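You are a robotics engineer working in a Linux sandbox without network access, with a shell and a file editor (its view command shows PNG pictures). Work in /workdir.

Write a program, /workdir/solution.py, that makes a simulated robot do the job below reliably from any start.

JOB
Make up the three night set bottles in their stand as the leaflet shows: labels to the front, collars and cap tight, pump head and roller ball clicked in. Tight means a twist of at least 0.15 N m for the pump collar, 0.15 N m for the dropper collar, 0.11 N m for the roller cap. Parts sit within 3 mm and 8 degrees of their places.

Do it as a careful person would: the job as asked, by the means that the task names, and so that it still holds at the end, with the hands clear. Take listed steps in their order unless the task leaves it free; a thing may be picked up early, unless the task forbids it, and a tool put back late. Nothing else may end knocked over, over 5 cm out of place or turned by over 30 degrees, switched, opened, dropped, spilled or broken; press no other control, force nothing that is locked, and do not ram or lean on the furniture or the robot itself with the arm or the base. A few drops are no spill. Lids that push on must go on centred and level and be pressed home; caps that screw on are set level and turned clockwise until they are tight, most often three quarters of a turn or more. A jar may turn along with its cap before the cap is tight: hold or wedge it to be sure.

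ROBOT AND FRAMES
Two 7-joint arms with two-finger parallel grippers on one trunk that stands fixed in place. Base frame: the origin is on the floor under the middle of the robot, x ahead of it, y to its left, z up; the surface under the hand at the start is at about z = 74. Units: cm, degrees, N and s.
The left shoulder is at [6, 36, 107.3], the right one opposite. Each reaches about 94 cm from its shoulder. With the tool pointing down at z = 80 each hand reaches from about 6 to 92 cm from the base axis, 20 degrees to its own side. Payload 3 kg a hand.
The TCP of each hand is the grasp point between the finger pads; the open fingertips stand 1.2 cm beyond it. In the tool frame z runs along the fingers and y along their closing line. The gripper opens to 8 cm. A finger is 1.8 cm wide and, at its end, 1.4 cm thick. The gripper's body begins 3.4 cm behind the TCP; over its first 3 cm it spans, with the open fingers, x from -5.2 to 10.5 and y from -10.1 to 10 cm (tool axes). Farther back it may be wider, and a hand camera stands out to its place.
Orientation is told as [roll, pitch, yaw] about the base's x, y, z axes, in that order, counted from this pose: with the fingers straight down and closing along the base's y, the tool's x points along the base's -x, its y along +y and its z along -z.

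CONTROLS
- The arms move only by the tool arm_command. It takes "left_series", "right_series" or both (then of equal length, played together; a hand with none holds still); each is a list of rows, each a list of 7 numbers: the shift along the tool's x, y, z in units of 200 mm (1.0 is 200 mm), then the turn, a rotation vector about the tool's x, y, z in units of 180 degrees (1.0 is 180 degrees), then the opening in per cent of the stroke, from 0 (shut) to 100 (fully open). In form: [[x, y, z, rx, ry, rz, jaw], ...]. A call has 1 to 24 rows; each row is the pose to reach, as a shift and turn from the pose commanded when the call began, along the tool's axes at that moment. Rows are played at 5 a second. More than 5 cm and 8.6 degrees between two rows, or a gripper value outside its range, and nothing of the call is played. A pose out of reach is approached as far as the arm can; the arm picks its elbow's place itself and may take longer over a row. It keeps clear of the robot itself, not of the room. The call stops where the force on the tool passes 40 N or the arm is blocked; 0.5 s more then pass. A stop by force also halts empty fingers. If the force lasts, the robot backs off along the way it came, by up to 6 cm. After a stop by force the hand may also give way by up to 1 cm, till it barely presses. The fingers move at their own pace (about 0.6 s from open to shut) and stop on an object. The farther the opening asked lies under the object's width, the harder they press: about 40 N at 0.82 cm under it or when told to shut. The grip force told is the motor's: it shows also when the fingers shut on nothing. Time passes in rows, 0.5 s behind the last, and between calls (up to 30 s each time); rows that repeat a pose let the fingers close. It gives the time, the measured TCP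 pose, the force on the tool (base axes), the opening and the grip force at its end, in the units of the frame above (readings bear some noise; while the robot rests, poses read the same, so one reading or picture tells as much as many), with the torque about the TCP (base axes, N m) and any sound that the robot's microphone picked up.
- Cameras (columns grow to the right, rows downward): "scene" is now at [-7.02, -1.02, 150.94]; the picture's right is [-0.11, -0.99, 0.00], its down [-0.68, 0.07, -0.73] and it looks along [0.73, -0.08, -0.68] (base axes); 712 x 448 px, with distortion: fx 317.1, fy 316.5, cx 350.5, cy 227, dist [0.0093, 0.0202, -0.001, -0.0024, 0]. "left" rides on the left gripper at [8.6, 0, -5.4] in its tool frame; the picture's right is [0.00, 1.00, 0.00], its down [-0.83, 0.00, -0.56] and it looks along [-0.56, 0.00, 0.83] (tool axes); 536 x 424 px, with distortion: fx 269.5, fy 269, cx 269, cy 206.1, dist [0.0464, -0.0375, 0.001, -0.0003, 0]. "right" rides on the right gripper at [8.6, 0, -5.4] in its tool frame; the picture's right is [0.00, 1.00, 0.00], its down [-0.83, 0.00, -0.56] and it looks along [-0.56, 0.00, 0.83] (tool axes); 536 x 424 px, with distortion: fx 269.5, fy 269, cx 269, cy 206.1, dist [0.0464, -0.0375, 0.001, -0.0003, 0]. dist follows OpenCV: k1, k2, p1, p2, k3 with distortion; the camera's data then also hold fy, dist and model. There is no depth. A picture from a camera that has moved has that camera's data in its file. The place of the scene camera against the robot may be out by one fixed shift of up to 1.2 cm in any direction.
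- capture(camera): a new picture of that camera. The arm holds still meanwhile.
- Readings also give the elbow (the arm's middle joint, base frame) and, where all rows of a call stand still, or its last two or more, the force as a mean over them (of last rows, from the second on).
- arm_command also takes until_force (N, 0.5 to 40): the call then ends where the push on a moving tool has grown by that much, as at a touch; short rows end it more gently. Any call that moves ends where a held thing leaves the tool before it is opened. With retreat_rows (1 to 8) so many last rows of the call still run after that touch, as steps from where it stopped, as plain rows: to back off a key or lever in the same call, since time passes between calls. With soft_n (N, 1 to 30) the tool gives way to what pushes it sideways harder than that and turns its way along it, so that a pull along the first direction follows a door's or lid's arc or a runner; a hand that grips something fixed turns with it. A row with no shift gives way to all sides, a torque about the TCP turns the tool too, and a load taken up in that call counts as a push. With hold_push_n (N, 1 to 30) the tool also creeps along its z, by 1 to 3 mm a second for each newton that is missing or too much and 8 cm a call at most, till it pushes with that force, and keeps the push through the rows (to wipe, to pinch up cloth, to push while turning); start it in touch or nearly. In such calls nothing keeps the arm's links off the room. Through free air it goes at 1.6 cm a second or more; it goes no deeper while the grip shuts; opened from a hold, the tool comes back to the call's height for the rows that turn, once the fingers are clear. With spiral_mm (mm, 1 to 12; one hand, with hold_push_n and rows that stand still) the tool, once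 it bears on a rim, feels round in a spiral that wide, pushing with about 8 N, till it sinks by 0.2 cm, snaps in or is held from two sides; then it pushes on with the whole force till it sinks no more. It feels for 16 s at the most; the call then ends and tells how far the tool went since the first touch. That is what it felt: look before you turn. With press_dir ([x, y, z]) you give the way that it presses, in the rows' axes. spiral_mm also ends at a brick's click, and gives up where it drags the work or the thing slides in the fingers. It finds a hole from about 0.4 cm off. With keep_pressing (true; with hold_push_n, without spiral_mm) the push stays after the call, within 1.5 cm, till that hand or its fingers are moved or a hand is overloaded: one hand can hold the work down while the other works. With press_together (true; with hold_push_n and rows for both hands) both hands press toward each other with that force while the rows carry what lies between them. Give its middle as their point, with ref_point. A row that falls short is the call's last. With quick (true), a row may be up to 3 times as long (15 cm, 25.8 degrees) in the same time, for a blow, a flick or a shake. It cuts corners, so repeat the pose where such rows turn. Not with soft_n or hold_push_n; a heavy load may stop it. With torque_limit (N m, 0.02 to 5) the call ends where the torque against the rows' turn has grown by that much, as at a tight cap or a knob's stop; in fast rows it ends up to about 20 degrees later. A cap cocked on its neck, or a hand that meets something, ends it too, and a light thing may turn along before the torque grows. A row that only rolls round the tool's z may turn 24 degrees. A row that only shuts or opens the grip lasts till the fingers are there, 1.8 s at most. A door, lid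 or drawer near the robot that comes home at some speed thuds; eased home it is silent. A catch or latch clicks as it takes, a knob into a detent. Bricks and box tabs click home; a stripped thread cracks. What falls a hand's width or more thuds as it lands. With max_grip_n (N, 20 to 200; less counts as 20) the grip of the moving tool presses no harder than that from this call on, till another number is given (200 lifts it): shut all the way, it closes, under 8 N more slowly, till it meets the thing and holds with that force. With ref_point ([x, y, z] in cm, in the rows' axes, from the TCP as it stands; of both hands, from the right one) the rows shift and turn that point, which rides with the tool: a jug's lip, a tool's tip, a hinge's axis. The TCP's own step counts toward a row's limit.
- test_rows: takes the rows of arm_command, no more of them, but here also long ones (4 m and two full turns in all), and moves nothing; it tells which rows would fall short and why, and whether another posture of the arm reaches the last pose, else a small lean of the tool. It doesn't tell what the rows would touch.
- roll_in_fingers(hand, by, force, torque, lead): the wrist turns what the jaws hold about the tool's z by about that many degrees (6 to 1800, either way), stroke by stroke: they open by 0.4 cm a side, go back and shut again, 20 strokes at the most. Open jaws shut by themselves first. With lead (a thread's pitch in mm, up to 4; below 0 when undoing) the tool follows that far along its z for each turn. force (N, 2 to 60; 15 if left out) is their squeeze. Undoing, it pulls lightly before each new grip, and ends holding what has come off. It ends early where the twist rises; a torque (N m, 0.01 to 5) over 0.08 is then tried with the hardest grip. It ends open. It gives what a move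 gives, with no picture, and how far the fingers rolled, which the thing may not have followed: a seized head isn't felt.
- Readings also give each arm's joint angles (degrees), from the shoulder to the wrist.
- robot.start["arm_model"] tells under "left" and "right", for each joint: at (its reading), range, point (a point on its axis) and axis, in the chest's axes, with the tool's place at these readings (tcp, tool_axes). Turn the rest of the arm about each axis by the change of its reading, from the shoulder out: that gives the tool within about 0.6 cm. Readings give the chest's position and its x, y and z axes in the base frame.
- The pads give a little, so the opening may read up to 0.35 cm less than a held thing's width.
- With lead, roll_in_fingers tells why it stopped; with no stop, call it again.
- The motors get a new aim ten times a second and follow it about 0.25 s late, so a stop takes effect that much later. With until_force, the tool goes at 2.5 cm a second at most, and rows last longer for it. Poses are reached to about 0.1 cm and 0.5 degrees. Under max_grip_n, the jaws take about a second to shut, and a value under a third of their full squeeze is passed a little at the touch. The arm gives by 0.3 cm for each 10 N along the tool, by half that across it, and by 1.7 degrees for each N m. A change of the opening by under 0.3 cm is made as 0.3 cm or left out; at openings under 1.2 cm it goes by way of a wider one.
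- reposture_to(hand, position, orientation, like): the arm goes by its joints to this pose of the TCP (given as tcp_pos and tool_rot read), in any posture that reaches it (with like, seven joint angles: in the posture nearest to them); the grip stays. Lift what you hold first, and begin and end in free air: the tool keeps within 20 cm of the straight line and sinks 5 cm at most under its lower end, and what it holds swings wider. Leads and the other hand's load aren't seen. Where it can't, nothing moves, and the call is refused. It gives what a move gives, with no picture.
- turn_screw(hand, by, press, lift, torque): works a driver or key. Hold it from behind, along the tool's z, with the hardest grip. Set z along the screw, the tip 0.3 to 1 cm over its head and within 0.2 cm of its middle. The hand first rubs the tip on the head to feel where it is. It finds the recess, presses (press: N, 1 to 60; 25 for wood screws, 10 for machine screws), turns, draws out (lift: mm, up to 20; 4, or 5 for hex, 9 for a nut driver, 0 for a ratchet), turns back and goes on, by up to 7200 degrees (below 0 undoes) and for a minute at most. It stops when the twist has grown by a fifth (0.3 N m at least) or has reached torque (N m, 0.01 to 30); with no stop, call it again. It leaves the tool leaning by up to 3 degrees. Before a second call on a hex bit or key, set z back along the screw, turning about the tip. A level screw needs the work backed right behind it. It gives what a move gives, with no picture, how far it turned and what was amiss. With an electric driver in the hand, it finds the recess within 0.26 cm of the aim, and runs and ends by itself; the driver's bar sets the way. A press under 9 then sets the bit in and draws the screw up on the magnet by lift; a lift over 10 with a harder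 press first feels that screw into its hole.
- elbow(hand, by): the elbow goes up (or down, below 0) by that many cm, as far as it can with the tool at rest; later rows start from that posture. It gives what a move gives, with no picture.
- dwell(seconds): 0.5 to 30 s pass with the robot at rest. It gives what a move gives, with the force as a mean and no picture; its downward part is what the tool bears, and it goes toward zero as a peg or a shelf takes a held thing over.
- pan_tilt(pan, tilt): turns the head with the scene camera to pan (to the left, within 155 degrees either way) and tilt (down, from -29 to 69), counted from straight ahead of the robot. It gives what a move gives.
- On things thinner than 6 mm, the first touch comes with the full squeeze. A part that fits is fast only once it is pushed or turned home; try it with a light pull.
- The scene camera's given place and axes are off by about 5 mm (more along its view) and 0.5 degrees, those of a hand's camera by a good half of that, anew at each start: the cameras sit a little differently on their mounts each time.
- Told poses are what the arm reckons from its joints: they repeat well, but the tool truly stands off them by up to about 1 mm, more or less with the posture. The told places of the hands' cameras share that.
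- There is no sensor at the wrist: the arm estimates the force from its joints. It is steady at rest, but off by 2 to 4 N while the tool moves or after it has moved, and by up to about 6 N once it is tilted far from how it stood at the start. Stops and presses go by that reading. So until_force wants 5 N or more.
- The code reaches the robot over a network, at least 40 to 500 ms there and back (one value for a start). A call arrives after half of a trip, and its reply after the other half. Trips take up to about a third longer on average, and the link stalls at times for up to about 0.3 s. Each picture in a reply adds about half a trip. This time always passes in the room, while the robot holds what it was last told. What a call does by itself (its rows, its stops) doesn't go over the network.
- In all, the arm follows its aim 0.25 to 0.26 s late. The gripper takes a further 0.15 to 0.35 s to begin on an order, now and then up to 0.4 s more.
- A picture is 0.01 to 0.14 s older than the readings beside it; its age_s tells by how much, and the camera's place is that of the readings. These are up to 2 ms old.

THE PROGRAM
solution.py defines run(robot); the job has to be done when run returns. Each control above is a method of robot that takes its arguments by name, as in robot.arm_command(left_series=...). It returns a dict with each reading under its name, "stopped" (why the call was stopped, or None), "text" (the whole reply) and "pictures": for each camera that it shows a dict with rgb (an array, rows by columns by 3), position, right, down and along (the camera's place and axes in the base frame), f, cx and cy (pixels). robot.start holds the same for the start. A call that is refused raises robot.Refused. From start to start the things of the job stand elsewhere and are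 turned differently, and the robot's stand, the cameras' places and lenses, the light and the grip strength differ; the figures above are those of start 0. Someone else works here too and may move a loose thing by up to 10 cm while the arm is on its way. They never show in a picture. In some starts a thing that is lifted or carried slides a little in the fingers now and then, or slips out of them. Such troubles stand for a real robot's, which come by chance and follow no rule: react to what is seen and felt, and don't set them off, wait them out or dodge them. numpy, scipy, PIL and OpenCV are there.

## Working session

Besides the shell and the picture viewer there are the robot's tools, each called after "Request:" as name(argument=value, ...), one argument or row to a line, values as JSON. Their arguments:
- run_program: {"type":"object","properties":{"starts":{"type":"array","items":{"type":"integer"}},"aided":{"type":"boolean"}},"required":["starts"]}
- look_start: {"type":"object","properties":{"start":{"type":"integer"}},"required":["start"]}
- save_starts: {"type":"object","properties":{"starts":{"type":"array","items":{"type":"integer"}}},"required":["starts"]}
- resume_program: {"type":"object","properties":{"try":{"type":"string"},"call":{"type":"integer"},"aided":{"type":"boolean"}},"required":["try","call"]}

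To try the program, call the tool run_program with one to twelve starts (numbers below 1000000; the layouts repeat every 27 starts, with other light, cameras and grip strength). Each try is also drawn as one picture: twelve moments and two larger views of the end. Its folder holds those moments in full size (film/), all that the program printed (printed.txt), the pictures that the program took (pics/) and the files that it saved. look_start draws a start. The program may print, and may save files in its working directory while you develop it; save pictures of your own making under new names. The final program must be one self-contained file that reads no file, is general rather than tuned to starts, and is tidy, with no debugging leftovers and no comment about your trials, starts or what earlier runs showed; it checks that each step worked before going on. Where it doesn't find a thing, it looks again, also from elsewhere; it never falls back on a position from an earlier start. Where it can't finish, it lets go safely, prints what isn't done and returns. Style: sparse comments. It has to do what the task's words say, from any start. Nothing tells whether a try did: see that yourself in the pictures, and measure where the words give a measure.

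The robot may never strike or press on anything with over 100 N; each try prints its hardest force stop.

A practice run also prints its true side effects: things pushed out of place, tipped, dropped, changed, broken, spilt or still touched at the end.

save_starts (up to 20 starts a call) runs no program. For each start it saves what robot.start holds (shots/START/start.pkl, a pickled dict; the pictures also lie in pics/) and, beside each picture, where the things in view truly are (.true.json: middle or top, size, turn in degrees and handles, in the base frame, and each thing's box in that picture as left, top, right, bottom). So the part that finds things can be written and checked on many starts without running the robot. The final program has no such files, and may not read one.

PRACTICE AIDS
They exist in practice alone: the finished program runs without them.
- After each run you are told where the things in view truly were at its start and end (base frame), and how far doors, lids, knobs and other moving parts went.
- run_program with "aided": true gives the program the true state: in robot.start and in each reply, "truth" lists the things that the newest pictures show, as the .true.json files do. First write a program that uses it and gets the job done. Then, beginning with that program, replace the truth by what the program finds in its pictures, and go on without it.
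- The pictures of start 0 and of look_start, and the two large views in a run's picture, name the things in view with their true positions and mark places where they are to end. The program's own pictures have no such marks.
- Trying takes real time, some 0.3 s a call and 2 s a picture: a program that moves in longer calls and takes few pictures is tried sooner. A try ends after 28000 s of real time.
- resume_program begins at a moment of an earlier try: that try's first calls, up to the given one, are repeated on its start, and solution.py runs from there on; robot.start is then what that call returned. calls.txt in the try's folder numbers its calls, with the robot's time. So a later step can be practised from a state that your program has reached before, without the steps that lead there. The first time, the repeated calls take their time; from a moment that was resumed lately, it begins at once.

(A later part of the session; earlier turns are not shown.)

```bash
cd /workdir/dev; tail -25 core.py; head -24 shapes.py; cat calib.py find.py
```

```text
        for k, step in enumerate(np.eye(len(x)) * 1e-3):
            place(x + step)
            slopes[:, k] = np.concatenate([((view.project(body.outline(view.eye)[0][index]) - pixels) * normals).sum(1)
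                                           for view, body, index, pixels, normals, _, _ in found]) / 1e-3
        change = np.zeros(len(x))
        for _ in range(6):
            weight = trust / (1 + ((offset - slopes @ change) / (0.3 * reach)) ** 2) ** 2
            change = np.linalg.solve(slopes.T @ (slopes * weight[:, None]) + np.diag(spread ** -2),
                                     slopes.T @ (weight * offset) - x / spread ** 2)
        x = x + change
        share = float(np.mean((np.abs(offset - slopes @ change) < 0.8) * trust))
    place(x)
    return x, share


def grid(spans, step):
    """Shifts within the given half spans, or (low, high) pairs, along three axes."""
    spans = [span if np.ndim(span) else (-span, span) for span in spans]
    ticks = [np.arange(math.ceil(low / step - 1e-6), math.floor(high / step + 1e-6) + 1) * step for low, high in spans]
    return np.stack(np.meshgrid(*ticks, indexing="ij"), -1).reshape(-1, 3)


def scores_at(pairs, shifts, blur=1.0, others=()):
    tried = [view.edge_score(body, shifts, blur, others) for view, body in pairs]
    return sum(score * count for score, count in tried) / max(sum(count for _, count in tried), 1)


STAND_TOP, STAND_HALF, POCKET_FLOOR, TRAY_HALF, TRAY_FLOOR = 2.8, (10.0, 3.8), 0.8, (13.5, 8.0), 0.4
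# pocket's place along the stand, half width, shoulder, neck radius, bore radius, height, label (half width, foot, top)
BOTTLES = {"lotion bottle": (-6.4, 1.9, 8.6, 1.2, 0.72, 10.0, (1.52, 2.37, 7.21)),
           "serum bottle": (0.0, 1.6, 6.6, 0.89, 0.57, 8.0, (1.22, 2.39, 6.03)),
           "eye gel bottle": (6.0, 1.3, 5.8, 0.79, 0.52, 7.2, (0.92, 2.37, 5.23))}
# outer radius, height, radius of the hole
CAPS = {"pump collar": (1.6, 1.75, 0.62), "dropper collar": (1.3, 1.8, 0.62), "roller cap": (1.2, 3.15, 0)}
# parts that stand in a holder: its height over the table and its radius
HOLDERS = {"pump stem": (8.4, 0.95), "pipette": (6.6, 0.8), "roller ball": (1.4, 0.95)}
ROUND = (*CAPS, *HOLDERS)
# In the leaflet's order: what each part goes on and how high it sits there, how far over that seat it meets it and
# a light touch leaves it, and the height, width and force of the grip on it.
Part = namedtuple("Part", "base seat entry rest grip width force")
PARTS = {"stand": Part(None, 0.0, 0.3, 0.0, 2.4, 2.9, 40),
         "lotion bottle": Part("stand", POCKET_FLOOR, 2.0, 0.0, 7.2, 3.8, 30),
         "serum bottle": Part("stand", POCKET_FLOOR, 2.0, 0.0, 5.9, 3.2, 30),
         "eye gel bottle": Part("stand", POCKET_FLOOR, 2.0, 0.0, 5.0, 2.6, 30),
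         "pump stem": Part("lotion bottle", 10.0, 7.8, 0.9, 1.5, 1.2, 30),
         "pump collar": Part("pump stem", -1.25, 1.2, 0.0, 1.4, 3.2, 30),
         "pump head": Part("pump stem", 1.5, 1.1, 0.45, 1.4, 1.8, 40),
         "pipette": Part("serum bottle", 8.0, 6.0, 0.0, 1.6, 1.2, 30),
         "dropper collar": Part("serum bottle", 6.75, 2.95, 0.75, 1.6, 2.6, 30),


def snap(body, views, spans, step, turns=((0, 0, 0),), others=(), frame=np.eye(3), pivot=(0, 0, 0)):
    """Moves the body to the best of a grid of shifts and turns, given in the frame's axes."""
    point, shifts, best = body.world(pivot), grid(spans, step) @ frame.T, (-1, None, None)
    pixel = np.linalg.norm(point - views[0].eye) / views[0].focal[0]
    blur = float(np.clip(round(step / pixel) / 2, 1, 4))
    for spin in turns:
        axes = turn(frame @ spin) @ body.axes
        trial = Body(body.shape, point - axes @ pivot, axes)
        scores = scores_at([(view, trial) for view in views], shifts, blur, [o for o in others if o is not body])
        if scores.max() > best[0]:
            best = scores.max(), trial.pos + shifts[scores.argmax()], axes
    score, body.pos, body.axes = best
    return score


def spins(span, step):
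    return [(0, 0, angle) for angle in np.arange(-span, span + 1e-6, step)]


def calibrate_on_pads(arm, view):
    """Finds where the camera really sits from the open fingers in its picture."""
    bare = view.bare()
    bare.mount(np.zeros(6))
    shifts = grid((0.9, 0.9, 1.1), 0.06)
    scores = scores_at([(bare, pad) for pad in view.pads], -shifts @ bare.axes, 1.0)
    start = np.r_[shifts[scores.argmax()], 0, 0, 0]
    x, share = adjust(lambda x: bare.mount(start + np.r_[x, 0, 0, 0]), [0.3] * 3, [(bare, pad) for pad in view.pads], (), (3, 2, 2, 1.5))
    arm.mount = start + np.r_[x, 0, 0, 0]
    view.mount(arm.mount)
    return share


def calibrate_on_stand(arm, views, stand, others=()):
    """Refines the camera's mount and the stand's pose together, from views round the stand."""
    bare = [view.bare() for view in views]
    pos, axes, start = stand.pos.copy(), stand.axes.copy(), arm.mount.copy()

    def place(x):
        for view in views + bare:
            view.mount(start + x[:6])
        stand.pos, stand.axes = pos + x[6:9], about_z(x[9]) @ axes

    pairs = [(view, stand) for view in views] + [(view, pad) for view in bare for pad in view.pads]
    x, share = adjust(place, [0.3] * 3 + [0.4] * 3 + [0.5] * 3 + [3], pairs, others, (6, 4, 4, 3, 3, 2, 2, 1.5))
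    arm.mount = start + x[:6]
    return share


def likely_places(shape, views, centre, radius, step, yaws, count):
    """The best few upright poses by paint alone, within radius of centre and at its height."""
    shifts = grid((radius, radius, 0), step)
    shifts = shifts[np.linalg.norm(shifts, axis=1) <= radius]
    scores = np.array([np.mean([view.paint_score(Body(shape, centre, about_z(yaw)), shifts) for view in views], 0) for yaw in yaws])
    best, places = scores.max(0), []
    for _ in range(count):
        k = best.argmax()
        if best[k] < 0.15:
            break
        places.append(Body(shape, centre + shifts[k], about_z(yaws[scores[:, k].argmax()])))
        best[np.linalg.norm(shifts - shifts[k], axis=1) < max(1.2, 8 * step - 2)] = 0
    return places


def likeness(body, views, others=()):
    """How well both the paint and the edges of a body match the views, from 0 to about 0.7."""
    here = np.zeros((1, 3))
    paint = np.mean([view.paint_score(body, here) for view in views])
    return float(max(paint, 0) * scores_at([(view, body) for view in views], here, 1.0, others)[0])


def turn_label_right(name, body, views):
    """Takes as a bottle's front the side whose middle is whiter than its foot; a side not seen counts as unsure."""
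    _, half, *_, (width, foot, top) = BOTTLES[name]
    patches = [[(x * width, -half, z) for x in (-0.7, 0, 0.7) for z in np.linspace(low, high, 6)]
               for low, high in ((foot + 0.2, foot + 1.4), (foot - 0.9, foot - 0.35))]
    sides = [Body(body.shape, body.pos, body.axes @ about_z(90 * k)) for k in range(4)]
    evidence = []
    for side in sides:
        points, total, weight = side.world(patches), 0.0, 0.03
        for view in views:
            pixels = view.project(points)
            if view.inside(pixels).all():
                facing = max(-unit(view.eye - points[0].mean(0)) @ side.axes[:, 1] - 0.1, 0)
                label, below = np.log(view.sample(view.tone, pixels).min(2)).mean(1)
                total, weight = total + facing * (label - below - 0.09), weight + facing
        evidence.append(total / weight)
    body.axes = sides[int(np.argmax(evidence))].axes


def holder_of(name, body):
    return [Body(SHAPES[name + " holder"], body.pos, np.eye(3))] if name in HOLDERS else []


def refine(name, body, views, span=0.6, others=()):
    """Sets an upright body onto the edges nearby; returns the share of its edges that match."""
    others = [*others, *holder_of(name, body)]
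    snap(body, views, (span, span, 0), span / 6, spins(0, 1) if name in ROUND else spins(9 * span, 3 * span), others)
    return fit(body, views, (0.3, 0.3, 0.05), 0, 0 if name in ROUND else 3, others)


def locate(name, views, centre, radius, floor, taken=()):
    """The upright thing that matches best within radius of centre, off the places taken, and its likeness."""
    shape, best = SHAPES[name], (None, 0.0)
    big = name in ("stand", "tray")
    rise = HOLDERS[name][0] - TRAY_FLOOR if name in HOLDERS else 0
    yaws = np.arange(0, 180, 5) if big else np.arange(0, 360, 30) if name == "pump head" else [0]
    middle = np.r_[centre[:2], floor(centre) + rise]
    for body in likely_places(shape, views, middle, radius, 0.6 if big else 0.3, yaws, 1 if big else 5):
        if any(np.linalg.norm(body.pos[:2] - place[:2]) < 1.9 for place in taken):
            continue
        body.pos[2] = floor(body.pos) + rise
        if name in BOTTLES:
            snap(body, views, (0.6, 0.6, 0), 0.2, spins(45, 6))
            turn_label_right(name, body, views)
        if name == "pump head":
            snap(body, views, (0.45, 0.45, 0), 0.15, spins(30, 6))
        for trial in [body] + [Body(shape, body.pos, about_z(body.yaw + 180))] * (name == "stand"):
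            refine(name, trial, views, 1.2 if big else 0.6)
            score = likeness(trial, views, holder_of(name, trial))
            if score > best[1]:
                best = trial, score
    return best
```

```bash
cd /workdir/dev; cat bench.py
```

```text
FOUND = 0.27
TRAYS = ("left tray", "right tray")
SEARCH_ORDER = (*BOTTLES, *CAPS, *HOLDERS, "pump head")


def bottle_of(name):
    return name if name in BOTTLES else bottle_of(PARTS[name].base)


def length_below(name):
    return PARTS[name].entry if name in HOLDERS else 0.0


def grips_on(name):
    """The ways to hold a thing from above: from each side that suits the fingers, upright or leaning."""
    sides = (90, 180, 270, 0) if name in BOTTLES else (90,) if name in ROUND else (90, 270)
    for pitch in (0, -12, 12, -24, 24):
        for side in sides:
            for at in STAND_WALLS if name == "stand" else (0,):
                point = np.array([at, 0, PARTS[name].grip + 0.016 * abs(pitch)])
                yield Hold(name, Body(SHAPES[name], np.zeros(3), np.eye(3)), point, tool_axes(side, pitch))


class Bench:
    """Knows what stands where on the table, and takes the hands round it."""

    def __init__(self, robot):
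        readings = dict(robot.start)
        self.arms = [Arm(robot, readings, side) for side in ("left", "right")]
        self.things, self.scores, self.last_seen, self.mounted = {}, {}, {}, []

    @property
    def stand(self):
        return self.things["stand"]

    @property
    def assembly(self):
        return [self.things[name] for name in ("stand", *self.mounted)]

    def tray_under(self, pos):
        for name in TRAYS:
            if (np.abs((pos - self.things[name].pos) @ self.things[name].axes)[:2] < TRAY_HALF).all():
                return name
        return None

    def place_of(self, name):
        part = PARTS[name]
        at = BOTTLES[name][0] if name in BOTTLES else 0
        return Body(SHAPES[name], self.things[part.base].world((at, 0, part.seat)), self.stand.axes)

    def follow(self, name, body):
        """Notes a new pose of the stand or a tray; what it carries goes along."""
        old = self.things[name]
        riders = self.mounted if name == "stand" else [other for other, thing in self.things.items()
                                                       if other.endswith("holder") and self.tray_under(thing.pos) == name]
        motion = body.axes @ old.axes.T
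        for thing in map(self.things.get, riders):
            thing.pos, thing.axes = body.pos + motion @ (thing.pos - old.pos), motion @ thing.axes
        self.things[name] = body

    def obstacles(self, arm, but=None, at=None):
        """All things but the one named, the one held and those that stand in line with the point at."""
        skipped = (but, arm.hold and arm.hold.name)
        return Obstacles([body for name, body in self.things.items() if name not in skipped
                          and (at is None or name in ("stand", *TRAYS) or apart(body.pos, at) > 1.5)], arm.level + TRAY_FLOOR)

    def travel(self, arm, pos, axes):
        """Up, across as low as is clear of things, and down."""
        obstacles, start, start_axes = self.obstacles(arm), arm.pos, arm.axes
        swing = arm.wrist_yaw(pos, axes) - arm.yaw
        lean = rotvec(about_z(-swing) @ axes @ start_axes.T)
        steps = np.linspace(0, 1, 2 + int(apart(pos, start) + abs(swing) / 5))
        for height in np.arange(min(start[2], pos[2]), 108):
            first, last = (np.r_[p[:2], max(p[2], height)] for p in (start, pos))
            if all(obstacles.room(first + (last - first) * t, about_z(swing * t) @ turn(lean * t) @ start_axes,
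                                  max(arm.gap, arm.opening), arm.hold) > (2.0 if arm.hold else 1.2) for t in steps):
                break
        if height > start[2]:
            arm.move(arm.drawn_in(first, start_axes), step=3)
        if height > pos[2]:
            arm.move(arm.drawn_in(last, axes), axes)
        arm.move(pos, axes, 3)

    def park(self, arm):
        home = np.array([46, 46 * arm.sign, 102])
        if np.linalg.norm(arm.pos - home) > 2:
            self.travel(arm, home, tool_axes())

    def give_way_to(self, arm):
        self.park(self.arms[arm.side == "left"])

    def see(self, arm, point, distance, yaw, pitch=0.0):
        obstacles = self.obstacles(arm)
        for farther in range(0, 20, 2):
            pos, axes = arm.pose_to_see(point, distance + farther, yaw, pitch)
            if obstacles.room(pos, axes, max(arm.gap, arm.opening), arm.hold) > 2:
                break
        self.travel(arm, pos, axes)
        return arm.look()

    def best_turn(self, arm, hold, body, rise):
        """How much room and reach the hand has with the body held so, and the body at the turn where that is most."""
        obstacles = self.obstacles(arm, hold.name, body.pos)

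        def ease(turned):
            pos, axes = hold.tool_pose(turned)
            reach = min(arm.reach(pos, axes), arm.reach(pos + rise * UP, axes))
            room = obstacles.room(pos, axes, PARTS[hold.name].width + 1.4)
            return (min(2.5 * room, reach / 2, arm.wrist_room(pos, axes) / 20, 1.0)
                    - max(1.5 - room, 0) / 8 - abs(arm.wrist_yaw(pos, axes)) / 1000)

        turns = [body.moved(spin=spin) for spin in (range(0, 360, 15) if hold.name in ROUND else [0])]
        return max(((ease(turned), turned) for turned in turns), key=lambda option: option[0])

    def plan_grip(self, arm, name, goal):
        """The grip that suits both the thing's place and its goal: its ease, and the tool's pose."""
        options = []
        for hold in grips_on(name):
            ease, body = self.best_turn(arm, hold, self.things[name], 1 + length_below(name))
            ease = min(ease, self.best_turn(arm, hold, goal, PARTS[name].entry + 3)[0])
            pos, axes = hold.tool_pose(body)
            options.append((ease - 2 * abs(axes[2, 0]), pos, axes))
        return max(options, key=lambda option: option[0])

    def survey(self):
        for arm in self.arms:
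            self.park(arm)
        self.find_in_scene()
        for arm, tray in zip(self.arms[::-1], TRAYS[::-1]):
            self.give_way_to(arm)
            centre = self.things[tray].pos
            views = self.views_round(arm, centre)
            calibrate_on_pads(arm, views[0])
            self.calibrate(arm)
            for view in views:
                view.mount(arm.mount)
            self.find_things(arm, centre, views)

    def find_in_scene(self):
        arm, middle, yaws = self.arms[0], np.array([70, 0, TABLE]), range(0, 180, 10)
        for pan in (None, 0, 20, -20):
            if pan is not None:
                arm.call("pan_tilt", pan=pan, tilt=47)
            view = View(arm.call("capture", camera="scene")["pictures"]["scene"], np.zeros(6))
            trays = likely_places(SHAPES["tray"], [view], middle, 55, 1.5, yaws, 2)
            bodies = sorted(trays, key=lambda tray: -tray.pos[1]) + likely_places(SHAPES["stand"], [view], middle, 45, 1.0, yaws, 1)
            if len(bodies) == 3 and all(view.paint_score(body, np.zeros((1, 3))) > 0.35 for body in bodies):
                self.things.update(zip((*TRAYS, "stand"), bodies))
                return
        raise Trouble("the stand and the trays aren't in sight")

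    def find_stand(self, arm):
        for distance, aside in ((26, 0), (36, 0), (36, 12), (36, -12)):
            view = self.see(arm, self.stand.pos + (0, aside, STAND_TOP), distance, 0)
            body, score = locate("stand", [view], self.stand.pos, 18, lambda _: arm.level)
            if score > FOUND:
                self.follow("stand", body)
                return view
        raise Trouble("the stand isn't in sight")

    def calibrate(self, arm):
        first = arm.mount
        for _ in range(3):
            views, top = [self.find_stand(arm)], self.stand.world((0, 0, STAND_TOP))
            views += [self.see(arm, top, 20, yaw * arm.sign, pitch) for yaw, pitch in ((-75, 0), (40, -15))]
            if calibrate_on_stand(arm, views, self.stand) > 0.55:
                arm.level = self.stand.pos[2]
                return
            arm.mount = first
        raise Trouble(f"the {arm.side} camera can't be calibrated")

    def views_round(self, arm, centre):
        return [self.see(arm, centre + (0, aside * arm.sign, 1), distance, yaw * arm.sign)
                for aside, distance, yaw in ((-5, 34, 0), (0, 28, 50), (0, 28, -50))]

    def find_things(self, arm, centre, views):
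        """Finds anew the trays and the loose parts that these views show."""
        for name in TRAYS:
            old = self.things[name]
            if apart(old.pos, centre) < 17:
                body, score = locate("tray", views, old.pos, 13, lambda _: arm.level)
                if score > FOUND:
                    self.follow(name, body.moved(spin=180 * (abs(wrap(body.yaw - old.yaw)) > 90)))
        loose = [name for name in SEARCH_ORDER if name not in self.mounted]
        for name in loose:
            if name in self.things and apart(self.things[name].pos, centre) < 14:
                self.lose(name)
        for name in loose:
            taken = [body.pos for other, body in self.things.items() if other in SEARCH_ORDER and other != name]
            body, score = locate(name, views, centre, 20, lambda pos: arm.level + TRAY_FLOOR * bool(self.tray_under(pos)), taken)
            if score > (self.scores[name] if name in self.things else FOUND):
                self.things[name], self.scores[name] = body, score
                self.things.update({name + " holder": holder for holder in holder_of(name, body)})

    def lose(self, name):
        self.last_seen[name] = self.things.pop(name).pos
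        if name in self.mounted:
            self.mounted.remove(name)

    def search(self, name):
        """Looks for a part where it was last, then all over the working place."""
        spots = [self.things[other].pos + (ahead, 0, 0) for ahead in (0, -12) for other in (*TRAYS, "stand")]
        if name in self.last_seen:
            spots.sort(key=lambda spot: apart(spot, self.last_seen[name]))
            spots.insert(0, np.r_[self.last_seen[name][:2], TABLE])
        for spot in spots:
            arm = max(self.arms, key=lambda arm: arm.reach(spot))
            self.give_way_to(arm)
            self.find_things(arm, spot, self.views_round(arm, spot))
            if name in self.things:
                return
        raise Trouble(f"the {name} can't be found")

    def still_there(self, name, views):
        """Whether the views show the thing about where it was; its pose is left as it is."""
        body = self.things[name]
        others = self.assembly if name == "stand" else holder_of(name, body)
        return fit(body.moved(), views, 0.1, 0, 1, [other for other in others if other is not body]) > 0.35

    def measure(self, arm, name):
        """Measures a loose thing from close by; one that isn't there is marked as lost."""
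        body = self.things[name]
        point = body.world((0, 0, PARTS[name].grip))
        views = [self.see(arm, point, 16, yaw * arm.sign) for yaw in (-45, 15)]
        refine(name, body, views)
        if likeness(body, views, holder_of(name, body)) < FOUND:
            self.lose(name)
            raise Trouble(f"the {name} is no longer where it was")

    def track_stand(self, views, pivot=(0, 0, 0), span=3):
        stand, riders = self.stand.moved(), self.assembly[1:]
        snap(stand, views, (0.4, 0.4, 0), 0.1, spins(span, 1.5), riders, pivot=pivot)
        if fit(stand, views, (0.3, 0.3, 0.05), 0, 2, riders) < 0.4:
            return False
        self.follow("stand", stand)
        return True

    def inspect(self, arm, name):
        """Measures the stand at a part's place, and the bottle there with what is on it."""
        bottle = bottle_of(name)
        at, *_, height, _ = BOTTLES[bottle]
        for _ in range(3):
            point = self.stand.world((at, 0, height if bottle in self.mounted else STAND_TOP))
            views = [self.see(arm, point, 16, self.stand.yaw + 90 + 4 * at + aside * arm.sign) for aside in (-32, 32)]
            if self.track_stand(views):
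                for other in self.mounted:
                    if bottle_of(other) == bottle:
                        fit(self.things[other], views, 0.08, 1, 1, self.assembly, reaches=(4, 3, 2, 2, 1.5))
                return views
            self.find_stand(arm)
        raise Trouble("the stand can't be measured")

    def place_for_stand(self, view):
        """The nearest pose on bare table where the stand faces the robot and both arms reach its pockets."""
        trays = [self.things[name] for name in TRAYS]
        outline = np.vstack([tray.world(tray.shape.points) for tray in trays])
        yaw = self.stand.yaw if abs(wrap(self.stand.yaw + 90)) < 30 else -90
        footprint, wood = grid((STAND_HALF[0] + 2, STAND_HALF[1] + 2.3, 0), 1), cv2.blur(view.paint("wood"), (7, 7))

        def free(body):
            if box_distance((outline - body.pos) @ body.axes, body.shape.bounds[None]).min() < 1.2:
                return False
            points = body.world(footprint)
            pixels = view.project(points)
            covered = np.any([thing.hides(points, view.eye, 0.8) for thing in (self.stand, *trays, *view.blockers)], 0)
            return np.mean(covered | view.inside(pixels) & (view.sample(wood, pixels[:, None])[:, 0] > 0.3)) > 0.97

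        bodies = [Body(self.stand.shape, self.stand.pos + shift, about_z(yaw)) for shift in grid(((-18, 2), 12, 0), 1)]
        bodies.sort(key=lambda body: apart(body.pos, self.stand.pos) / 10 - min(self.reach_round(body), 4))
        return next(filter(free, bodies), None)

    def free_spot(self, arm, name):
        """An upright pose on a tray, in easy reach and away from the other things."""
        others = [body.pos for other, body in self.things.items() if other not in (name, *TRAYS)]
        spots = np.vstack([self.things[tray].world(grid((10, 4.5, 0), 1.5)) for tray in TRAYS])
        spot = max(spots, key=lambda pos: min(*(apart(pos, other) for other in others), arm.reach(pos + 6 * UP) + 2, 9)
                   - apart(pos, self.things[name].pos) / 20)
        return Body(SHAPES[name], np.r_[spot[:2], arm.level + TRAY_FLOOR], self.stand.axes)

    def reach_round(self, stand):
        left, right = self.arms
        return min(arm.reach(stand.world((BOTTLES[name][0], 0, 10))) for arm, name in
                   ((left, "lotion bottle"), (left, "eye gel bottle"), (right, "serum bottle")))
```

```bash
cd /workdir/dev; cat job.py; cat dbg.py; cat mk.sh
```

```text
# height of the grip over the seat and its force while turning: the fingers slip on a tight thread before it can strip
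TURNING = {"pump collar": (2.0, 20), "dropper collar": (2.5, 23), "roller cap": (2.6, 24)}
CLICKING = ("pump head", "roller ball")


class Job(Bench):
    def __init__(self, robot):
        super().__init__(robot)
        self.taken_from = None

    def attempt(self, step, *arguments):
        for tries_left in reversed(range(6)):
            try:
                return step(*arguments)
            except Trouble as trouble:
                print(trouble)
                self.let_go()
                if not tries_left:
                    raise

    def let_go(self):
        """Puts a held thing back where it came from, and lifts the hands off the work."""
        for arm in self.arms:
            try:
                arm.ease()
                if arm.hold:
                    self.lift(arm)
                    self.put_down(arm, self.taken_from)
            except Trouble as trouble:
                print(trouble)
            self.release(arm)

    def choose_arm(self, name, goal):
        pos = self.things[name].pos
        arm = max(self.arms, key=lambda arm: (self.plan_grip(arm, name, goal)[0] > -0.4, arm.reach(pos)))
        self.give_way_to(arm)
        return arm

    def close_on(self, arm, name, pos, axes):
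        part, body = PARTS[name], self.things[name]
        arm.opening = part.width + 1.4
        self.travel(arm, np.r_[pos[:2], body.pos[2] + body.shape.bounds[1, 2] + 2.6], axes)
        if not self.still_there(name, [arm.look()]):
            raise Trouble(f"the {name} has moved")
        arm.move(pos + 0.3 * UP, axes, 1.0, until_force=10)
        arm.settle(pos, axes, within=0.05)
        arm.grip(part.force)
        if not -0.4 < arm.gap - part.width < 0.2:
            raise Trouble(f"the grip missed the {name}")
        arm.hold = Hold(name, body, arm.pos, arm.axes)

    def pick(self, arm, name, goal):
        ease, pos, axes = self.plan_grip(arm, name, goal)
        if ease < -0.8:
            raise Trouble(f"the {name} is out of reach")
        self.close_on(arm, name, pos, axes)
        self.taken_from = arm.load
        self.lift(arm)

    def lift(self, arm):
        arm.move(arm.pos + UP * (1 + length_below(arm.hold.name)), step=1.5)

    def check_load(self, arm, view):
        """Notes it if the held thing has slid in the fingers, and tells whether it has."""
        body, frame = arm.load, tool_axes(arm.yaw)
        pivot = (arm.pos - body.pos) @ body.axes
        snap(body, [view], (0, 0, (-0.3, 1.8)), 0.06, [(0, angle, 0) for angle in (-6, -3, 0, 3, 6)], frame=frame, pivot=pivot)
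        fit(body, [view], (0.03, 0.03, 0.2), (0.3, 3), 0.3, frame=frame, pivot=pivot)
        slid = abs(body.world(pivot)[2] - arm.pos[2]) > 0.25
        if slid:
            arm.hold = Hold(arm.hold.name, body, arm.pos, arm.axes)
        return slid

    def hover(self, arm, goal):
        """Brings the held thing over its goal; returns the view from there."""
        rise = PARTS[arm.hold.name].entry + 3
        goal = self.best_turn(arm, arm.hold, goal, rise)[1]
        self.travel(arm, *arm.hold.tool_pose(goal.moved(rise * UP)))
        view = arm.look()
        self.check_load(arm, view)
        return view

    def lower(self, arm, goal, rest):
        """Sets the held thing down on its goal, feeling round for the way in where it catches."""
        name = arm.hold.name
        if name in ROUND:
            goal = goal.moved(spin=arm.load.yaw - goal.yaw)
        height, tip = PARTS[name].entry, -length_below(name)
        for k in range(14):
            pos, axes = arm.hold.tool_pose(goal)
            start = pos + about_z(137.5 * k) @ (0.055 * math.sqrt(k), 0, height + 0.25)
            arm.move(start + 0.25 * UP, axes, 1.0)
            arm.settle(start, axes, arm.hold.offset + arm.hold.axes @ (tip * UP))
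            arm.touch_down(pos[2], 14 if name == "pump head" else 6)
            if arm.pos[2] - pos[2] > rest + 0.25:
                self.check_load(arm, arm.look())
            if name in BOTTLES and arm.load.pos[2] - goal.pos[2] > 0.25:
                arm.stay(2, hold_push_n=8, spiral_mm=3, press_dir=list(-arm.axes[2]))
                arm.ease()
                arm.touch_down(arm.hold.tool_pose(goal)[0][2])
            height = arm.load.pos[2] - goal.pos[2]
            if height < rest + 0.25:
                return
        raise Trouble(f"the {name} doesn't go in")

    def release(self, arm):
        """Opens a little, and rises clear of what was between the fingers."""
        if arm.hold:
            name, load = arm.hold.name, arm.load
            if name == "stand":
                self.follow(name, Body(load.shape, np.r_[load.pos[:2], arm.level], about_z(load.yaw)))
            else:
                self.things[name] = load
        if arm.opening == 0:
            arm.ease()
            arm.open(arm.gap + 1.0)
            arm.shift(3 * UP)

    def put_down(self, arm, goal):
        self.hover(arm, goal)
        self.lower(arm, goal, 0.0)
        self.release(arm)

    def bring_stand_near(self):
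        """Moves the empty stand if the arms can't work on it upright where it is."""
        if self.reach_round(self.stand) > 2.5 and abs(wrap(self.stand.yaw + 90)) < 30:
            return
        arm = self.choose_arm("stand", self.stand)
        self.find_stand(arm)
        goal = self.place_for_stand(self.see(arm, self.stand.pos - (10, 0, 0), 34, 0))
        if goal is None:
            raise Trouble("there is no free place for the stand")
        arm = self.choose_arm("stand", goal)
        self.inspect(arm, "serum bottle")
        goal.pos[2] = arm.level
        self.pick(arm, "stand", goal)
        self.put_down(arm, goal)
        self.find_stand(arm)
        if apart(self.stand.pos, goal.pos) > 1.5:
            raise Trouble("the stand isn't where it was to go")

    def fit_part(self, name):
        if name not in self.things:
            self.search(name)
        arm = self.choose_arm(name, self.place_of(name))
        if name not in self.mounted:
            self.mount(arm, name)
        if name == "pump collar":
            self.start_thread(arm)
        if name in TURNING:
            self.screw(arm, name)
        elif not self.sits(arm, name, PARTS[name].rest * (name == "pump stem")):
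            self.mounted.remove(name)
            raise Trouble(f"the {name} doesn't sit right")

    def mount(self, arm, name):
        if name not in HOLDERS and self.plan_grip(arm, name, self.place_of(name))[0] < 0.2:
            spot = self.free_spot(arm, name)
            self.measure(arm, name)
            self.pick(arm, name, spot)
            self.put_down(arm, spot)
        self.inspect(arm, name)
        self.measure(arm, name)
        self.pick(arm, name, self.place_of(name))
        if not self.still_there("stand", [self.hover(arm, self.place_of(name))]):
            self.inspect(arm, name)
            self.hover(arm, self.place_of(name))
        arm.sounds = ""
        self.lower(arm, self.place_of(name), PARTS[name].rest)
        if name in CLICKING:
            self.click_in(arm, name)
        self.release(arm)
        self.mounted.append(name)

    def click_in(self, arm, name):
        for force in (22, 30, 38, 40):
            if "snap" not in arm.sounds:
                arm.shift(-2.4 * UP, 0.1, until_force=force)
                arm.ease()
        if "snap" not in arm.sounds:
            raise Trouble(f"the {name} doesn't click in")

    def sits(self, arm, name, proud=0.0):
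        """Looks whether a part sits in its place, level and the right way round."""
        views, body = self.inspect(arm, name), self.things[name]
        snap(body, views, (0.2, 0.2, (-0.6, 1.5)), 0.1, others=self.assembly)
        share = fit(body, views, 0.1, 2, 0 if name in ROUND else 3, self.assembly)
        if name in BOTTLES:
            turn_label_right(name, body, views)
        place = self.place_of(name)
        return (share > 0.3 and apart(body.pos, place.pos) < 0.3 and -0.3 < body.pos[2] - place.pos[2] < proud + 0.3
                and body.tilt < 8 and (name in ROUND or abs(wrap(body.yaw - place.yaw)) < 8))

    def bottle_rose(self, arm, lift):
        bottle, view = self.things["lotion bottle"], arm.look()
        others = [self.stand] + [self.things[name].moved(lift * UP) for name in ("pump stem", "pump collar")]
        scores = [fit(bottle.moved(rise * UP), [view], 0.1, 1, 1, others) for rise in (0, lift)]
        return scores[1] > scores[0]

    def start_thread(self, arm):
        """The stem sits too tight for the collar to reach its thread; let fall together, they sink far enough now and then."""
        for k in range(80):
            stem = self.things["pump stem"]
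            pos, axes = stem.world((0, 0, 1.95)), tool_axes(self.stand.yaw + 90)
            arm.opening = 2.4
            if k == 0:
                self.travel(arm, pos + 2.5 * UP, axes)
            arm.move(pos + 0.3 * UP, axes, 1.5)
            arm.settle(pos, axes, within=0.08)
            arm.grip(40)
            if not 0.95 < arm.gap < 1.28:
                self.release(arm)
                self.level_collar(arm)
                continue
            arm.move(pos + 1.2 * UP, axes, 0.5)
            if self.bottle_rose(arm, arm.pos[2] - pos[2]):
                arm.touch_down(pos[2])
                self.release(arm)
                return
            top = self.things["lotion bottle"].world((0, 0.08, 12.85 + DROPS[k % len(DROPS)]))
            arm.move(top + 0.3 * UP, axes, 1.0)
            arm.settle(top, axes, within=0.05)
            arm.open(2.4)
            self.after_drop(arm)
        raise Trouble("the pump collar doesn't find its thread")

    def after_drop(self, arm):
        view, collar = arm.look(), self.place_of("pump collar")
        snap(collar, [view], (0, 0, (-0.3, 1.5)), 0.06, others=self.assembly[:-1])
        fit(collar, [view], (0.05, 0.05, 0.2), 5, 0, self.assembly[:-1])
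        if collar.tilt > 7 or collar.pos[2] > self.place_of("pump collar").pos[2] + 0.3:
            self.level_collar(arm)

    def level_collar(self, arm):
        pos = self.things["lotion bottle"].world((0, 0, 11.4))
        for yaw in (-45 * arm.sign, 45 * arm.sign):
            arm.opening, axes = 5.0, tool_axes(self.stand.yaw + 90 + yaw)
            self.travel(arm, pos + 4 * UP, axes)
            arm.move(pos, axes, 1.0, until_force=10)
            arm.grip(30)
            arm.touch_down(pos[2] - 0.5)
            self.release(arm)

    def sweep(self, arm, name, pos):
        """The yaws between which the hand can turn a cap without meeting the other bottles."""
        obstacles, runs = self.obstacles(arm, at=pos), [[]]
        for yaw in arm.middle_yaw(pos) + np.arange(-135, 136, 5):
            if obstacles.room(pos, tool_axes(yaw), PARTS[name].width + 1.0) > 0.25:
                runs[-1].append(yaw)
            else:
                runs.append([])
        run = max(runs, key=len)[1:-1]
        if len(run) < 9:
            raise Trouble(f"there is no room to turn the {name}")
        yaws = sorted(run, key=abs)[:31]
        return max(yaws), min(yaws)

    def screw(self, arm, name):
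        """Turns a cap stroke by stroke, bearing down so that the stand stays, till the twist stays high and the cap is down."""
        (height, force), bottle, twists = TURNING[name], bottle_of(name), []
        self.inspect(arm, name)
        for stroke in range(30):
            pos = self.things[bottle].world((0, 0, BOTTLES[bottle][5] - 1.25 + height))
            first, last = self.sweep(arm, name, pos)
            arm.opening = PARTS[name].width + 1.0
            if arm.pos[2] > pos[2] + 1:
                self.travel(arm, pos + 4.5 * UP, tool_axes(first))
                arm.move(pos + 0.3 * UP, tool_axes(first), 1.0, until_force=10)
            else:
                arm.roll(arm.yaw - first, 20)
            arm.settle(pos, tool_axes(first), within=0.04)
            arm.grip(force)
            if not -0.4 < arm.gap - PARTS[name].width < 0.2:
                raise Trouble(f"the grip missed the {name}")
            arm.shift(-0.6 * UP, 0.3)
            tight = False
            while arm.yaw > last + 5 and not tight:
                arm.roll(min(12, arm.yaw - last), 7)
                twists.append(arm.twist)
                tight = len(twists) > 6 and np.mean(twists[-6:]) > 0.25
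            arm.ease()
            arm.open(PARTS[name].width + 1.0)
            if not self.track_stand([arm.look()], (BOTTLES[bottle][0], 0, 0), 60 if tight or max(twists[-3:]) > 0.2 else 3):
                self.inspect(arm, name)
            if tight:
                self.things[name] = self.place_of(name)
                if self.sits(arm, name):
                    return
                twists = []
        raise Trouble(f"the {name} doesn't get tight")


DROPS = (3.0, 4.25, 5.5, 3.5, 4.75, 6.0, 4.0, 5.25, 3.25, 4.5, 5.75, 3.75, 5.0)


def run(robot):
    job = Job(robot)
    open_steps = list(PARTS)[1:]
    try:
        job.attempt(job.survey)
        job.attempt(job.bring_stand_near)
        while open_steps:
            job.attempt(job.fit_part, open_steps[0])
            open_steps.pop(0)
    except Trouble:
        print("Not done:", ", ".join(open_steps))
    for arm in job.arms:
        try:
            job.park(arm)
        except Trouble as trouble:
            print(trouble)


import pickle as _pk, time as _time, builtins as _bi
np.set_printoptions(suppress=True, linewidth=200, precision=2)
_LOG = open("log.txt", "w")
_N = [0]
_TR = {}
_JOB = [None]
NAMES={'bottle stand':'stand','dropper pipette':'pipette','left serum tray':'left tray','right serum tray':'right tray'}
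def log(*a):
    _bi.print(f"[{_N[0]}]", *a, file=_LOG, flush=True)
def print(*a):
    log("!!", *a)
    if str(a[0]).startswith("Not done"): _bi.print(*a)
def seed_truth(t):
    t = t or []
    for x in (t if isinstance(t, list) else t["things"]): _TR[NAMES.get(x["name"], x["name"])] = dict(x, n=_N[0])
_call = Arm.call
def _dcall(self, control, **k):
    _N[0] += 1
    try: r = _call(self, control, **k)
    except Trouble as e: log("  CALL FAILED", control, e); raise
    seed_truth(r.get("truth"))
    opts = {a: b for a, b in k.items() if not a.endswith("_series")}
    extra = [l for l in r["text"].split("\n") if not l.startswith(("t:", "left_", "right_", "chest", "head pan", "left joints", "right joints", "pictures"))]
    if control != "capture":
        log(f"  {r['t']:.0f}s {self.side[0]} {control[:4]}{len(k.get(self.side + '_series', []))} {opts or ''} p{self.pos} r{r[self.side + '_tool_rot']} F{r[self.side + '_ft_force']} Tz{r[self.side + '_ft_torque'][2]} g{self.gap}/{r[self.side + '_grasp_force']}", *extra)
    else:
        p = r["pictures"][k["camera"]]; j = _JOB[0]
        state = dict(things={n: (b.pos, b.axes) for n, b in j.things.items()}, mounted=list(j.mounted), hold=self.hold and (self.hold.name, self.hold.offset, self.hold.axes), level=self.level)
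        _pk.dump((dict(p, rgb=cv2.imencode(".png", p["rgb"])[1]), dict({a: b for a, b in self.readings.items() if a not in ("pictures", "text", "arm_model")}, state=state), self.side, self.mount, self.eye_in_tool), open(f"v{_N[0]:04d}.pkl", "wb"))
        log("  capture", k["camera"])
    return r
Arm.call = _dcall
def truth_body(name):
    t = _TR[name]; p = np.array(t["centre"], float); R = about_z(t["yaw"])
    p[2] -= {"stand": 1.4, "lotion bottle": 5, "serum bottle": 4, "eye gel bottle": 3.6, "pump collar": .9, "dropper collar": .9, "roller cap": 1.6, "pump head": .9, "pump stem": -2.6, "pipette": -1.4, "roller ball": .3}.get(name, p[2] - 74)
    if name == "pump head": p += R @ [0, .75, 0]
    return Body(None, p, R)
def err(name, body):
    if name not in _TR or body is None: return f"{None if body is None else body.pos}"
    t = truth_body(name)
    return f"{body.pos} e{body.pos - t.pos}" + ("" if name in ROUND else f" eyaw {wrap(body.yaw - t.yaw):.1f}") + f" tilt {body.tilt:.1f}/{_TR[name].get('tilt')}" + (" STALE" if _TR[name]["n"] < _N[0] - 3 else "")
_LAST = {}
def _note(fname):
    f = globals()[fname]
    def g(*a, **k):
        r = f(*a, **k); _LAST.setdefault(fname, []).append(round(float(r), 2)); return r
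    globals()[fname] = g
for _f in ("fit", "likeness", "calibrate_on_stand", "calibrate_on_pads"): _note(_f)
def _hook(cls, m, after=None):
    f = getattr(cls, m, None)
    if f is None: return
    def g(self, *a, **k):
        names = [x for x in a if isinstance(x, str)]; saved = dict(_LAST); _LAST.clear()
        if after is None: log("==", m, *names)
        try: r = f(self, *a, **k)
        except Trouble:
            if after: log("-- FAILED", m, *names, {a: b[-4:] for a, b in _LAST.items()})
            raise
        if after: log("--", m, *names, after(self, r, *a), *[f"{a[:4]}{b[-4:]}" for a, b in _LAST.items()])
        _LAST.clear(); _LAST.update(saved)
        return r
    setattr(cls, m, g)
for _m in ("survey", "bring_stand_near", "fit_part", "search", "let_go", "screw", "start_thread", "level_collar", "click_in", "put_down", "stand_up"): _hook(Job, _m)
_hook(Job, "calibrate", lambda j, r, a: f"{a.side} {a.mount} {err('stand', j.stand)}")
_hook(Job, "find_things", lambda j, r, a, c, v: "".join(f"\n     {n} {j.scores.get(n, 0):.2f} {err(n, b)}" for n, b in j.things.items() if apart(b.pos, c) < 20 and 'holder' not in n))
_hook(Job, "measure", lambda j, r, a, n: err(n, j.things[n]))
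_hook(Job, "still_there", lambda j, r, n, v: r)
_hook(Job, "find_stand", lambda j, r, a: err("stand", j.stand))
_hook(Job, "track_stand", lambda j, r, *a: f"{r} {err('stand', j.stand)}")
_hook(Job, "inspect", lambda j, r, a, n: " | ".join(f"{m[:7]} {err(m, j.things[m])}" for m in j.mounted if bottle_of(m) == bottle_of(n)))
_hook(Job, "check_load", lambda j, r, a, v: f"{a.hold.name} {r} {err(a.hold.name, a.load)}")
_hook(Job, "lower", lambda j, r, a, g, rest: f"{a.hold.name} left {a.load.pos[2] - g.pos[2]:.2f} {a.load.pos - g.pos}")
_hook(Job, "sits", lambda j, r, a, n, *x: f"{r} miss {j.things[n].pos - j.place_of(n).pos} {err(n, j.things[n])}")
_hook(Job, "bottle_rose", lambda j, r, a, l: f"{r} true {_TR.get('lotion bottle', {}).get('foot_top_z')}")
_hook(Job, "after_drop", lambda j, r, a: f"h {a.pos[2] - j.things['lotion bottle'].pos[2] - 12.85:.2f} true {_TR.get('pump collar', {}).get('centre')} t{_TR.get('pump collar', {}).get('tilt')}")
_hook(Job, "pick", lambda j, r, a, n, g: f"{a.side} yaw {a.yaw:.0f} pitch {math.degrees(math.asin(a.axes[2, 0])):.0f} gap {a.gap}")
_init = Job.__init__
def _dinit(self, robot):
    _init(self, robot); _JOB[0] = self; seed_truth(robot.start.get("truth"))
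Job.__init__ = _dinit
_run = run
def run(robot):
    try: _run(robot)
    except Exception as e:
        import traceback; log(traceback.format_exc()); _bi.print("CRASH", repr(e)[:200])
    log("END", *[f"\n  {n} {t['centre']} y{t['yaw']} t{t.get('tilt')}" for n, t in _TR.items()])
#!/bin/bash
cd /workdir/dev; ./build.sh core.py shapes.py arm.py calib.py find.py bench.py job.py "$@"
```

```bash
cd /workdir; grep -v "^\[[0-9]*\]   " runs/052_start34/log.txt | grep -n "True\|screw\|!!" | grep -v "still_there\|track_stand" | cut -c1-200 | head -40
```

```text
42:[89] !! the lotion bottle doesn't sit right
56:[122] !! the lotion bottle doesn't sit right
70:[152] !! the lotion bottle doesn't sit right
84:[185] -- sits lotion bottle True miss [-0.04  0.    0.05] [65.99  1.3  74.66] e[-0.01 -0.1  -0.14] eyaw -88.7 tilt 0.4/0 fit[0.52]
97:[222] -- sits serum bottle True miss [-0.02 -0.04  0.24] [65.97 -4.95 75.02] e[-0.03  0.05  0.22] eyaw 0.1 tilt 0.3/0 fit[0.7]
116:[281] -- sits eye gel bottle True miss [-0.03  0.03  0.05] [ 65.97 -10.95  74.83] e[-0.03  0.05  0.03] eyaw 1.1 tilt 0.4/0 fit[0.73]
128:[313] -- sits pump stem True miss [0.03 0.17 0.84] [66.1   1.57 85.74] e[0.1  0.07 0.04] tilt 1.6/2 fit[0.7]
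299:[1110] !! the pump collar doesn't find its thread
463:[1883] !! the pump collar doesn't find its thread
627:[2661] !! the pump collar doesn't find its thread
713:[3065] -- bottle_rose True true [75.4, 85.6] fit[0.44, 0.49]
714:[3068] == screw pump collar
747:[3700] !! the pump collar doesn't get tight
904:[4466] -- bottle_rose True true [75.8, 85.9] fit[0.42, 0.47]
905:[4469] == screw pump collar
911:[4498] -- sits pump collar True miss [-0.05 -0.03 -0.02] [66.16  1.42 84.32] e[0.06 0.02 0.02] tilt 0.4/0 fit[0.6]
925:[4527] !! the pump head doesn't sit right
950:[4634] !! the pump head doesn't go in
954:[4650] -- check_load pump head True [66.36  1.44 88.28] e[ 0.02 -0.05 -0.02] eyaw 3.5 tilt 0.9/2 fit[0.51]
969:[4737] !! the pump head doesn't go in
974:[4748] !! the pump head is no longer where it was
1021:[4793] !! the pump head can't be found
1068:[4839] !! the pump head can't be found
1115:[4885] !! the pump head can't be found
1117:[4885] !! Not done: pump head, pipette, dropper collar, roller ball, roller cap
```

```bash
cd /workdir; ls runs/042_start3 runs/043_start3; tail -60 runs/042_start3/solution.py 2>/dev/null | head -80; cat dev/build.sh; ls dev/old
```

```text
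runs/042_start3:
calls.txt
film
film.png
log.txt
pics
printed.txt
solution.py
v0012.pkl
v0014.pkl
v0016.pkl
v0018.pkl
v0020.pkl
v0022.pkl
v0024.pkl
v0026.pkl
v0028.pkl
v0030.pkl
v0032.pkl
v0034.pkl
v0036.pkl
v0038.pkl
v0040.pkl
v0042.pkl
v0044.pkl
v0046.pkl
v0048.pkl

runs/043_start3:
calls.txt
film
film.png
log.txt
pics
printed.txt
solution.py
v0010.pkl
v0015.pkl
v0020.pkl
v0025.pkl
v0030.pkl
v0035.pkl
v0041.pkl
v0047.pkl
v0052.pkl
v0058.pkl
v0063.pkl
v0065.pkl
        left = lambda: world(a, held).pos[2] - goal_z
        if left() > 2.5: a.shift([0, 0, 1.5 - left()], .3, until_force=6)
        r = a.shift([0, 0, -min(left() + .4, 2.4)], .1, until_force=6); log("DOWN", held[0], "left", round(left(), 2))
        if not r["stopped"]: r = a.shift([0, 0, -max(left(), 0) - .4], .1, until_force=6); log("DOWN", held[0], "left", round(left(), 2))
        if left() > .25:
            a.look(); T(held[0])
            a.stay(2, hold_push_n=push, spiral_mm=spiral); log("SPIRAL", held[0], "left", round(left(), 2))
            r = a.shift([0, 0, -min(max(left(), 0) + .4, 2.4)], .1, until_force=6); log("DOWN", held[0], "left", round(left(), 2))
        a.look(); T(held[0])

    def leave(a, name, width):
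        a.open(width + .8); a.shift([0, 0, 4], 1); a.look(); T(name)

    def put_bottle(a, name, yaw_off, depth):
        at, half, sh, neck, bore, H, _ = BOTTLES[name]
        held = pick(a, name, sh - depth, _TR[name]["yaw"] + 90 + yaw_off, 2 * half, 30, False)
        s = stand[a]
        held = hover(a, held, s.world((at, 0, STAND_TOP)), s.yaw, np.zeros(3))
        down(a, held, s.pos[2] + POCKET_FLOOR); leave(a, name, 2 * half)
        placed[name] = world(a, held)

    def insert(a, name, mouth, height, width, lead, yaw, goal, force=20, pickyaw=0, **k):
        for _ in range(3):
            try: held = pick(a, name, height, pickyaw, width, force, name != "pump head"); break
            except Trouble as e: log("SLIP", e); a.open(8); a.look(); T(name)
        w = world(a, held)
        held = hover(a, held, mouth, w.yaw + yaw - a.yaw if name != "pump head" else yaw, np.array([0, 0, -lead]))
        down(a, held, goal, **k)
        return held

    def roll(a, name, by, torque, n=3):
        for i in range(n):
            r = a.call("roll_in_fingers", hand=a.side, by=by, force=15, torque=torque, lead=3); a.opening = a.gap; a.look(); T(name)
            if "stopped:" in r["text"]: break


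    a = L
    C = np.array([73.42, 10.57, 86.2]); D = np.array([-.17, .05, -1]); Y = 75
    a.opening = 0
    def TT():
        a.look(); log("TRUE", *[f"{n[:8]} {_TR[n]['centre']} {_TR[n]['foot_top_z']} y{_TR[n]['yaw']} t{_TR[n]['tilt']} |" for n in ("pump collar", "pump stem", "lotion bottle")])
    def regrip():
        a.open(4.4); a.move(C + UP * .3, tool_axes(Y), 1); a.settle(C, tool_axes(Y), within=.06); a.grip(60)
    def check(tag):
        a.move([*C[:2], a.pos[2] + .6], tool_axes(a.yaw), .3); a.look()
        up = _TR["lotion bottle"]["foot_top_z"][0] > 74.95
        log("RESULT", tag, "ENGAGED" if up else "free", _TR["pump stem"]["foot_top_z"], _TR["pump collar"]["foot_top_z"])
        a.shift([0, 0, -.6], .3)
        return up
    A = tool_axes(60); P = np.array([73.5, 10.56, 87.5])
    a.open(4.4); a.shift([0, 0, 3]); a.move(P + UP * 2.5, A); a.open(1.6); a.move(P + UP * .5, A, 1)
    a.settle(P + UP * .2, A, within=.05)
    a.shift([0, 0, -.6], .1, until_force=5); a.grip(60); TT()
    done = 0
    for d in (1.2, .5, .45):
        a.shift(D * d, .5); done += d; TT()
        for sgn in (-1, 1, -1, 1):
            a.play([(np.zeros(3), UP * sgn * 8 * k) for k in range(1, 23)]); TT()
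    a.shift(-D * done, .5); TT(); a.open(2); TT()
    a.shift([0, 0, 5]); TT()
#!/bin/bash
cd /workdir/dev; cat "$@" > ../solution.py; python3 -m py_compile ../solution.py
arm.py
calib.py
core.py
dbg.py
shapes.py
```

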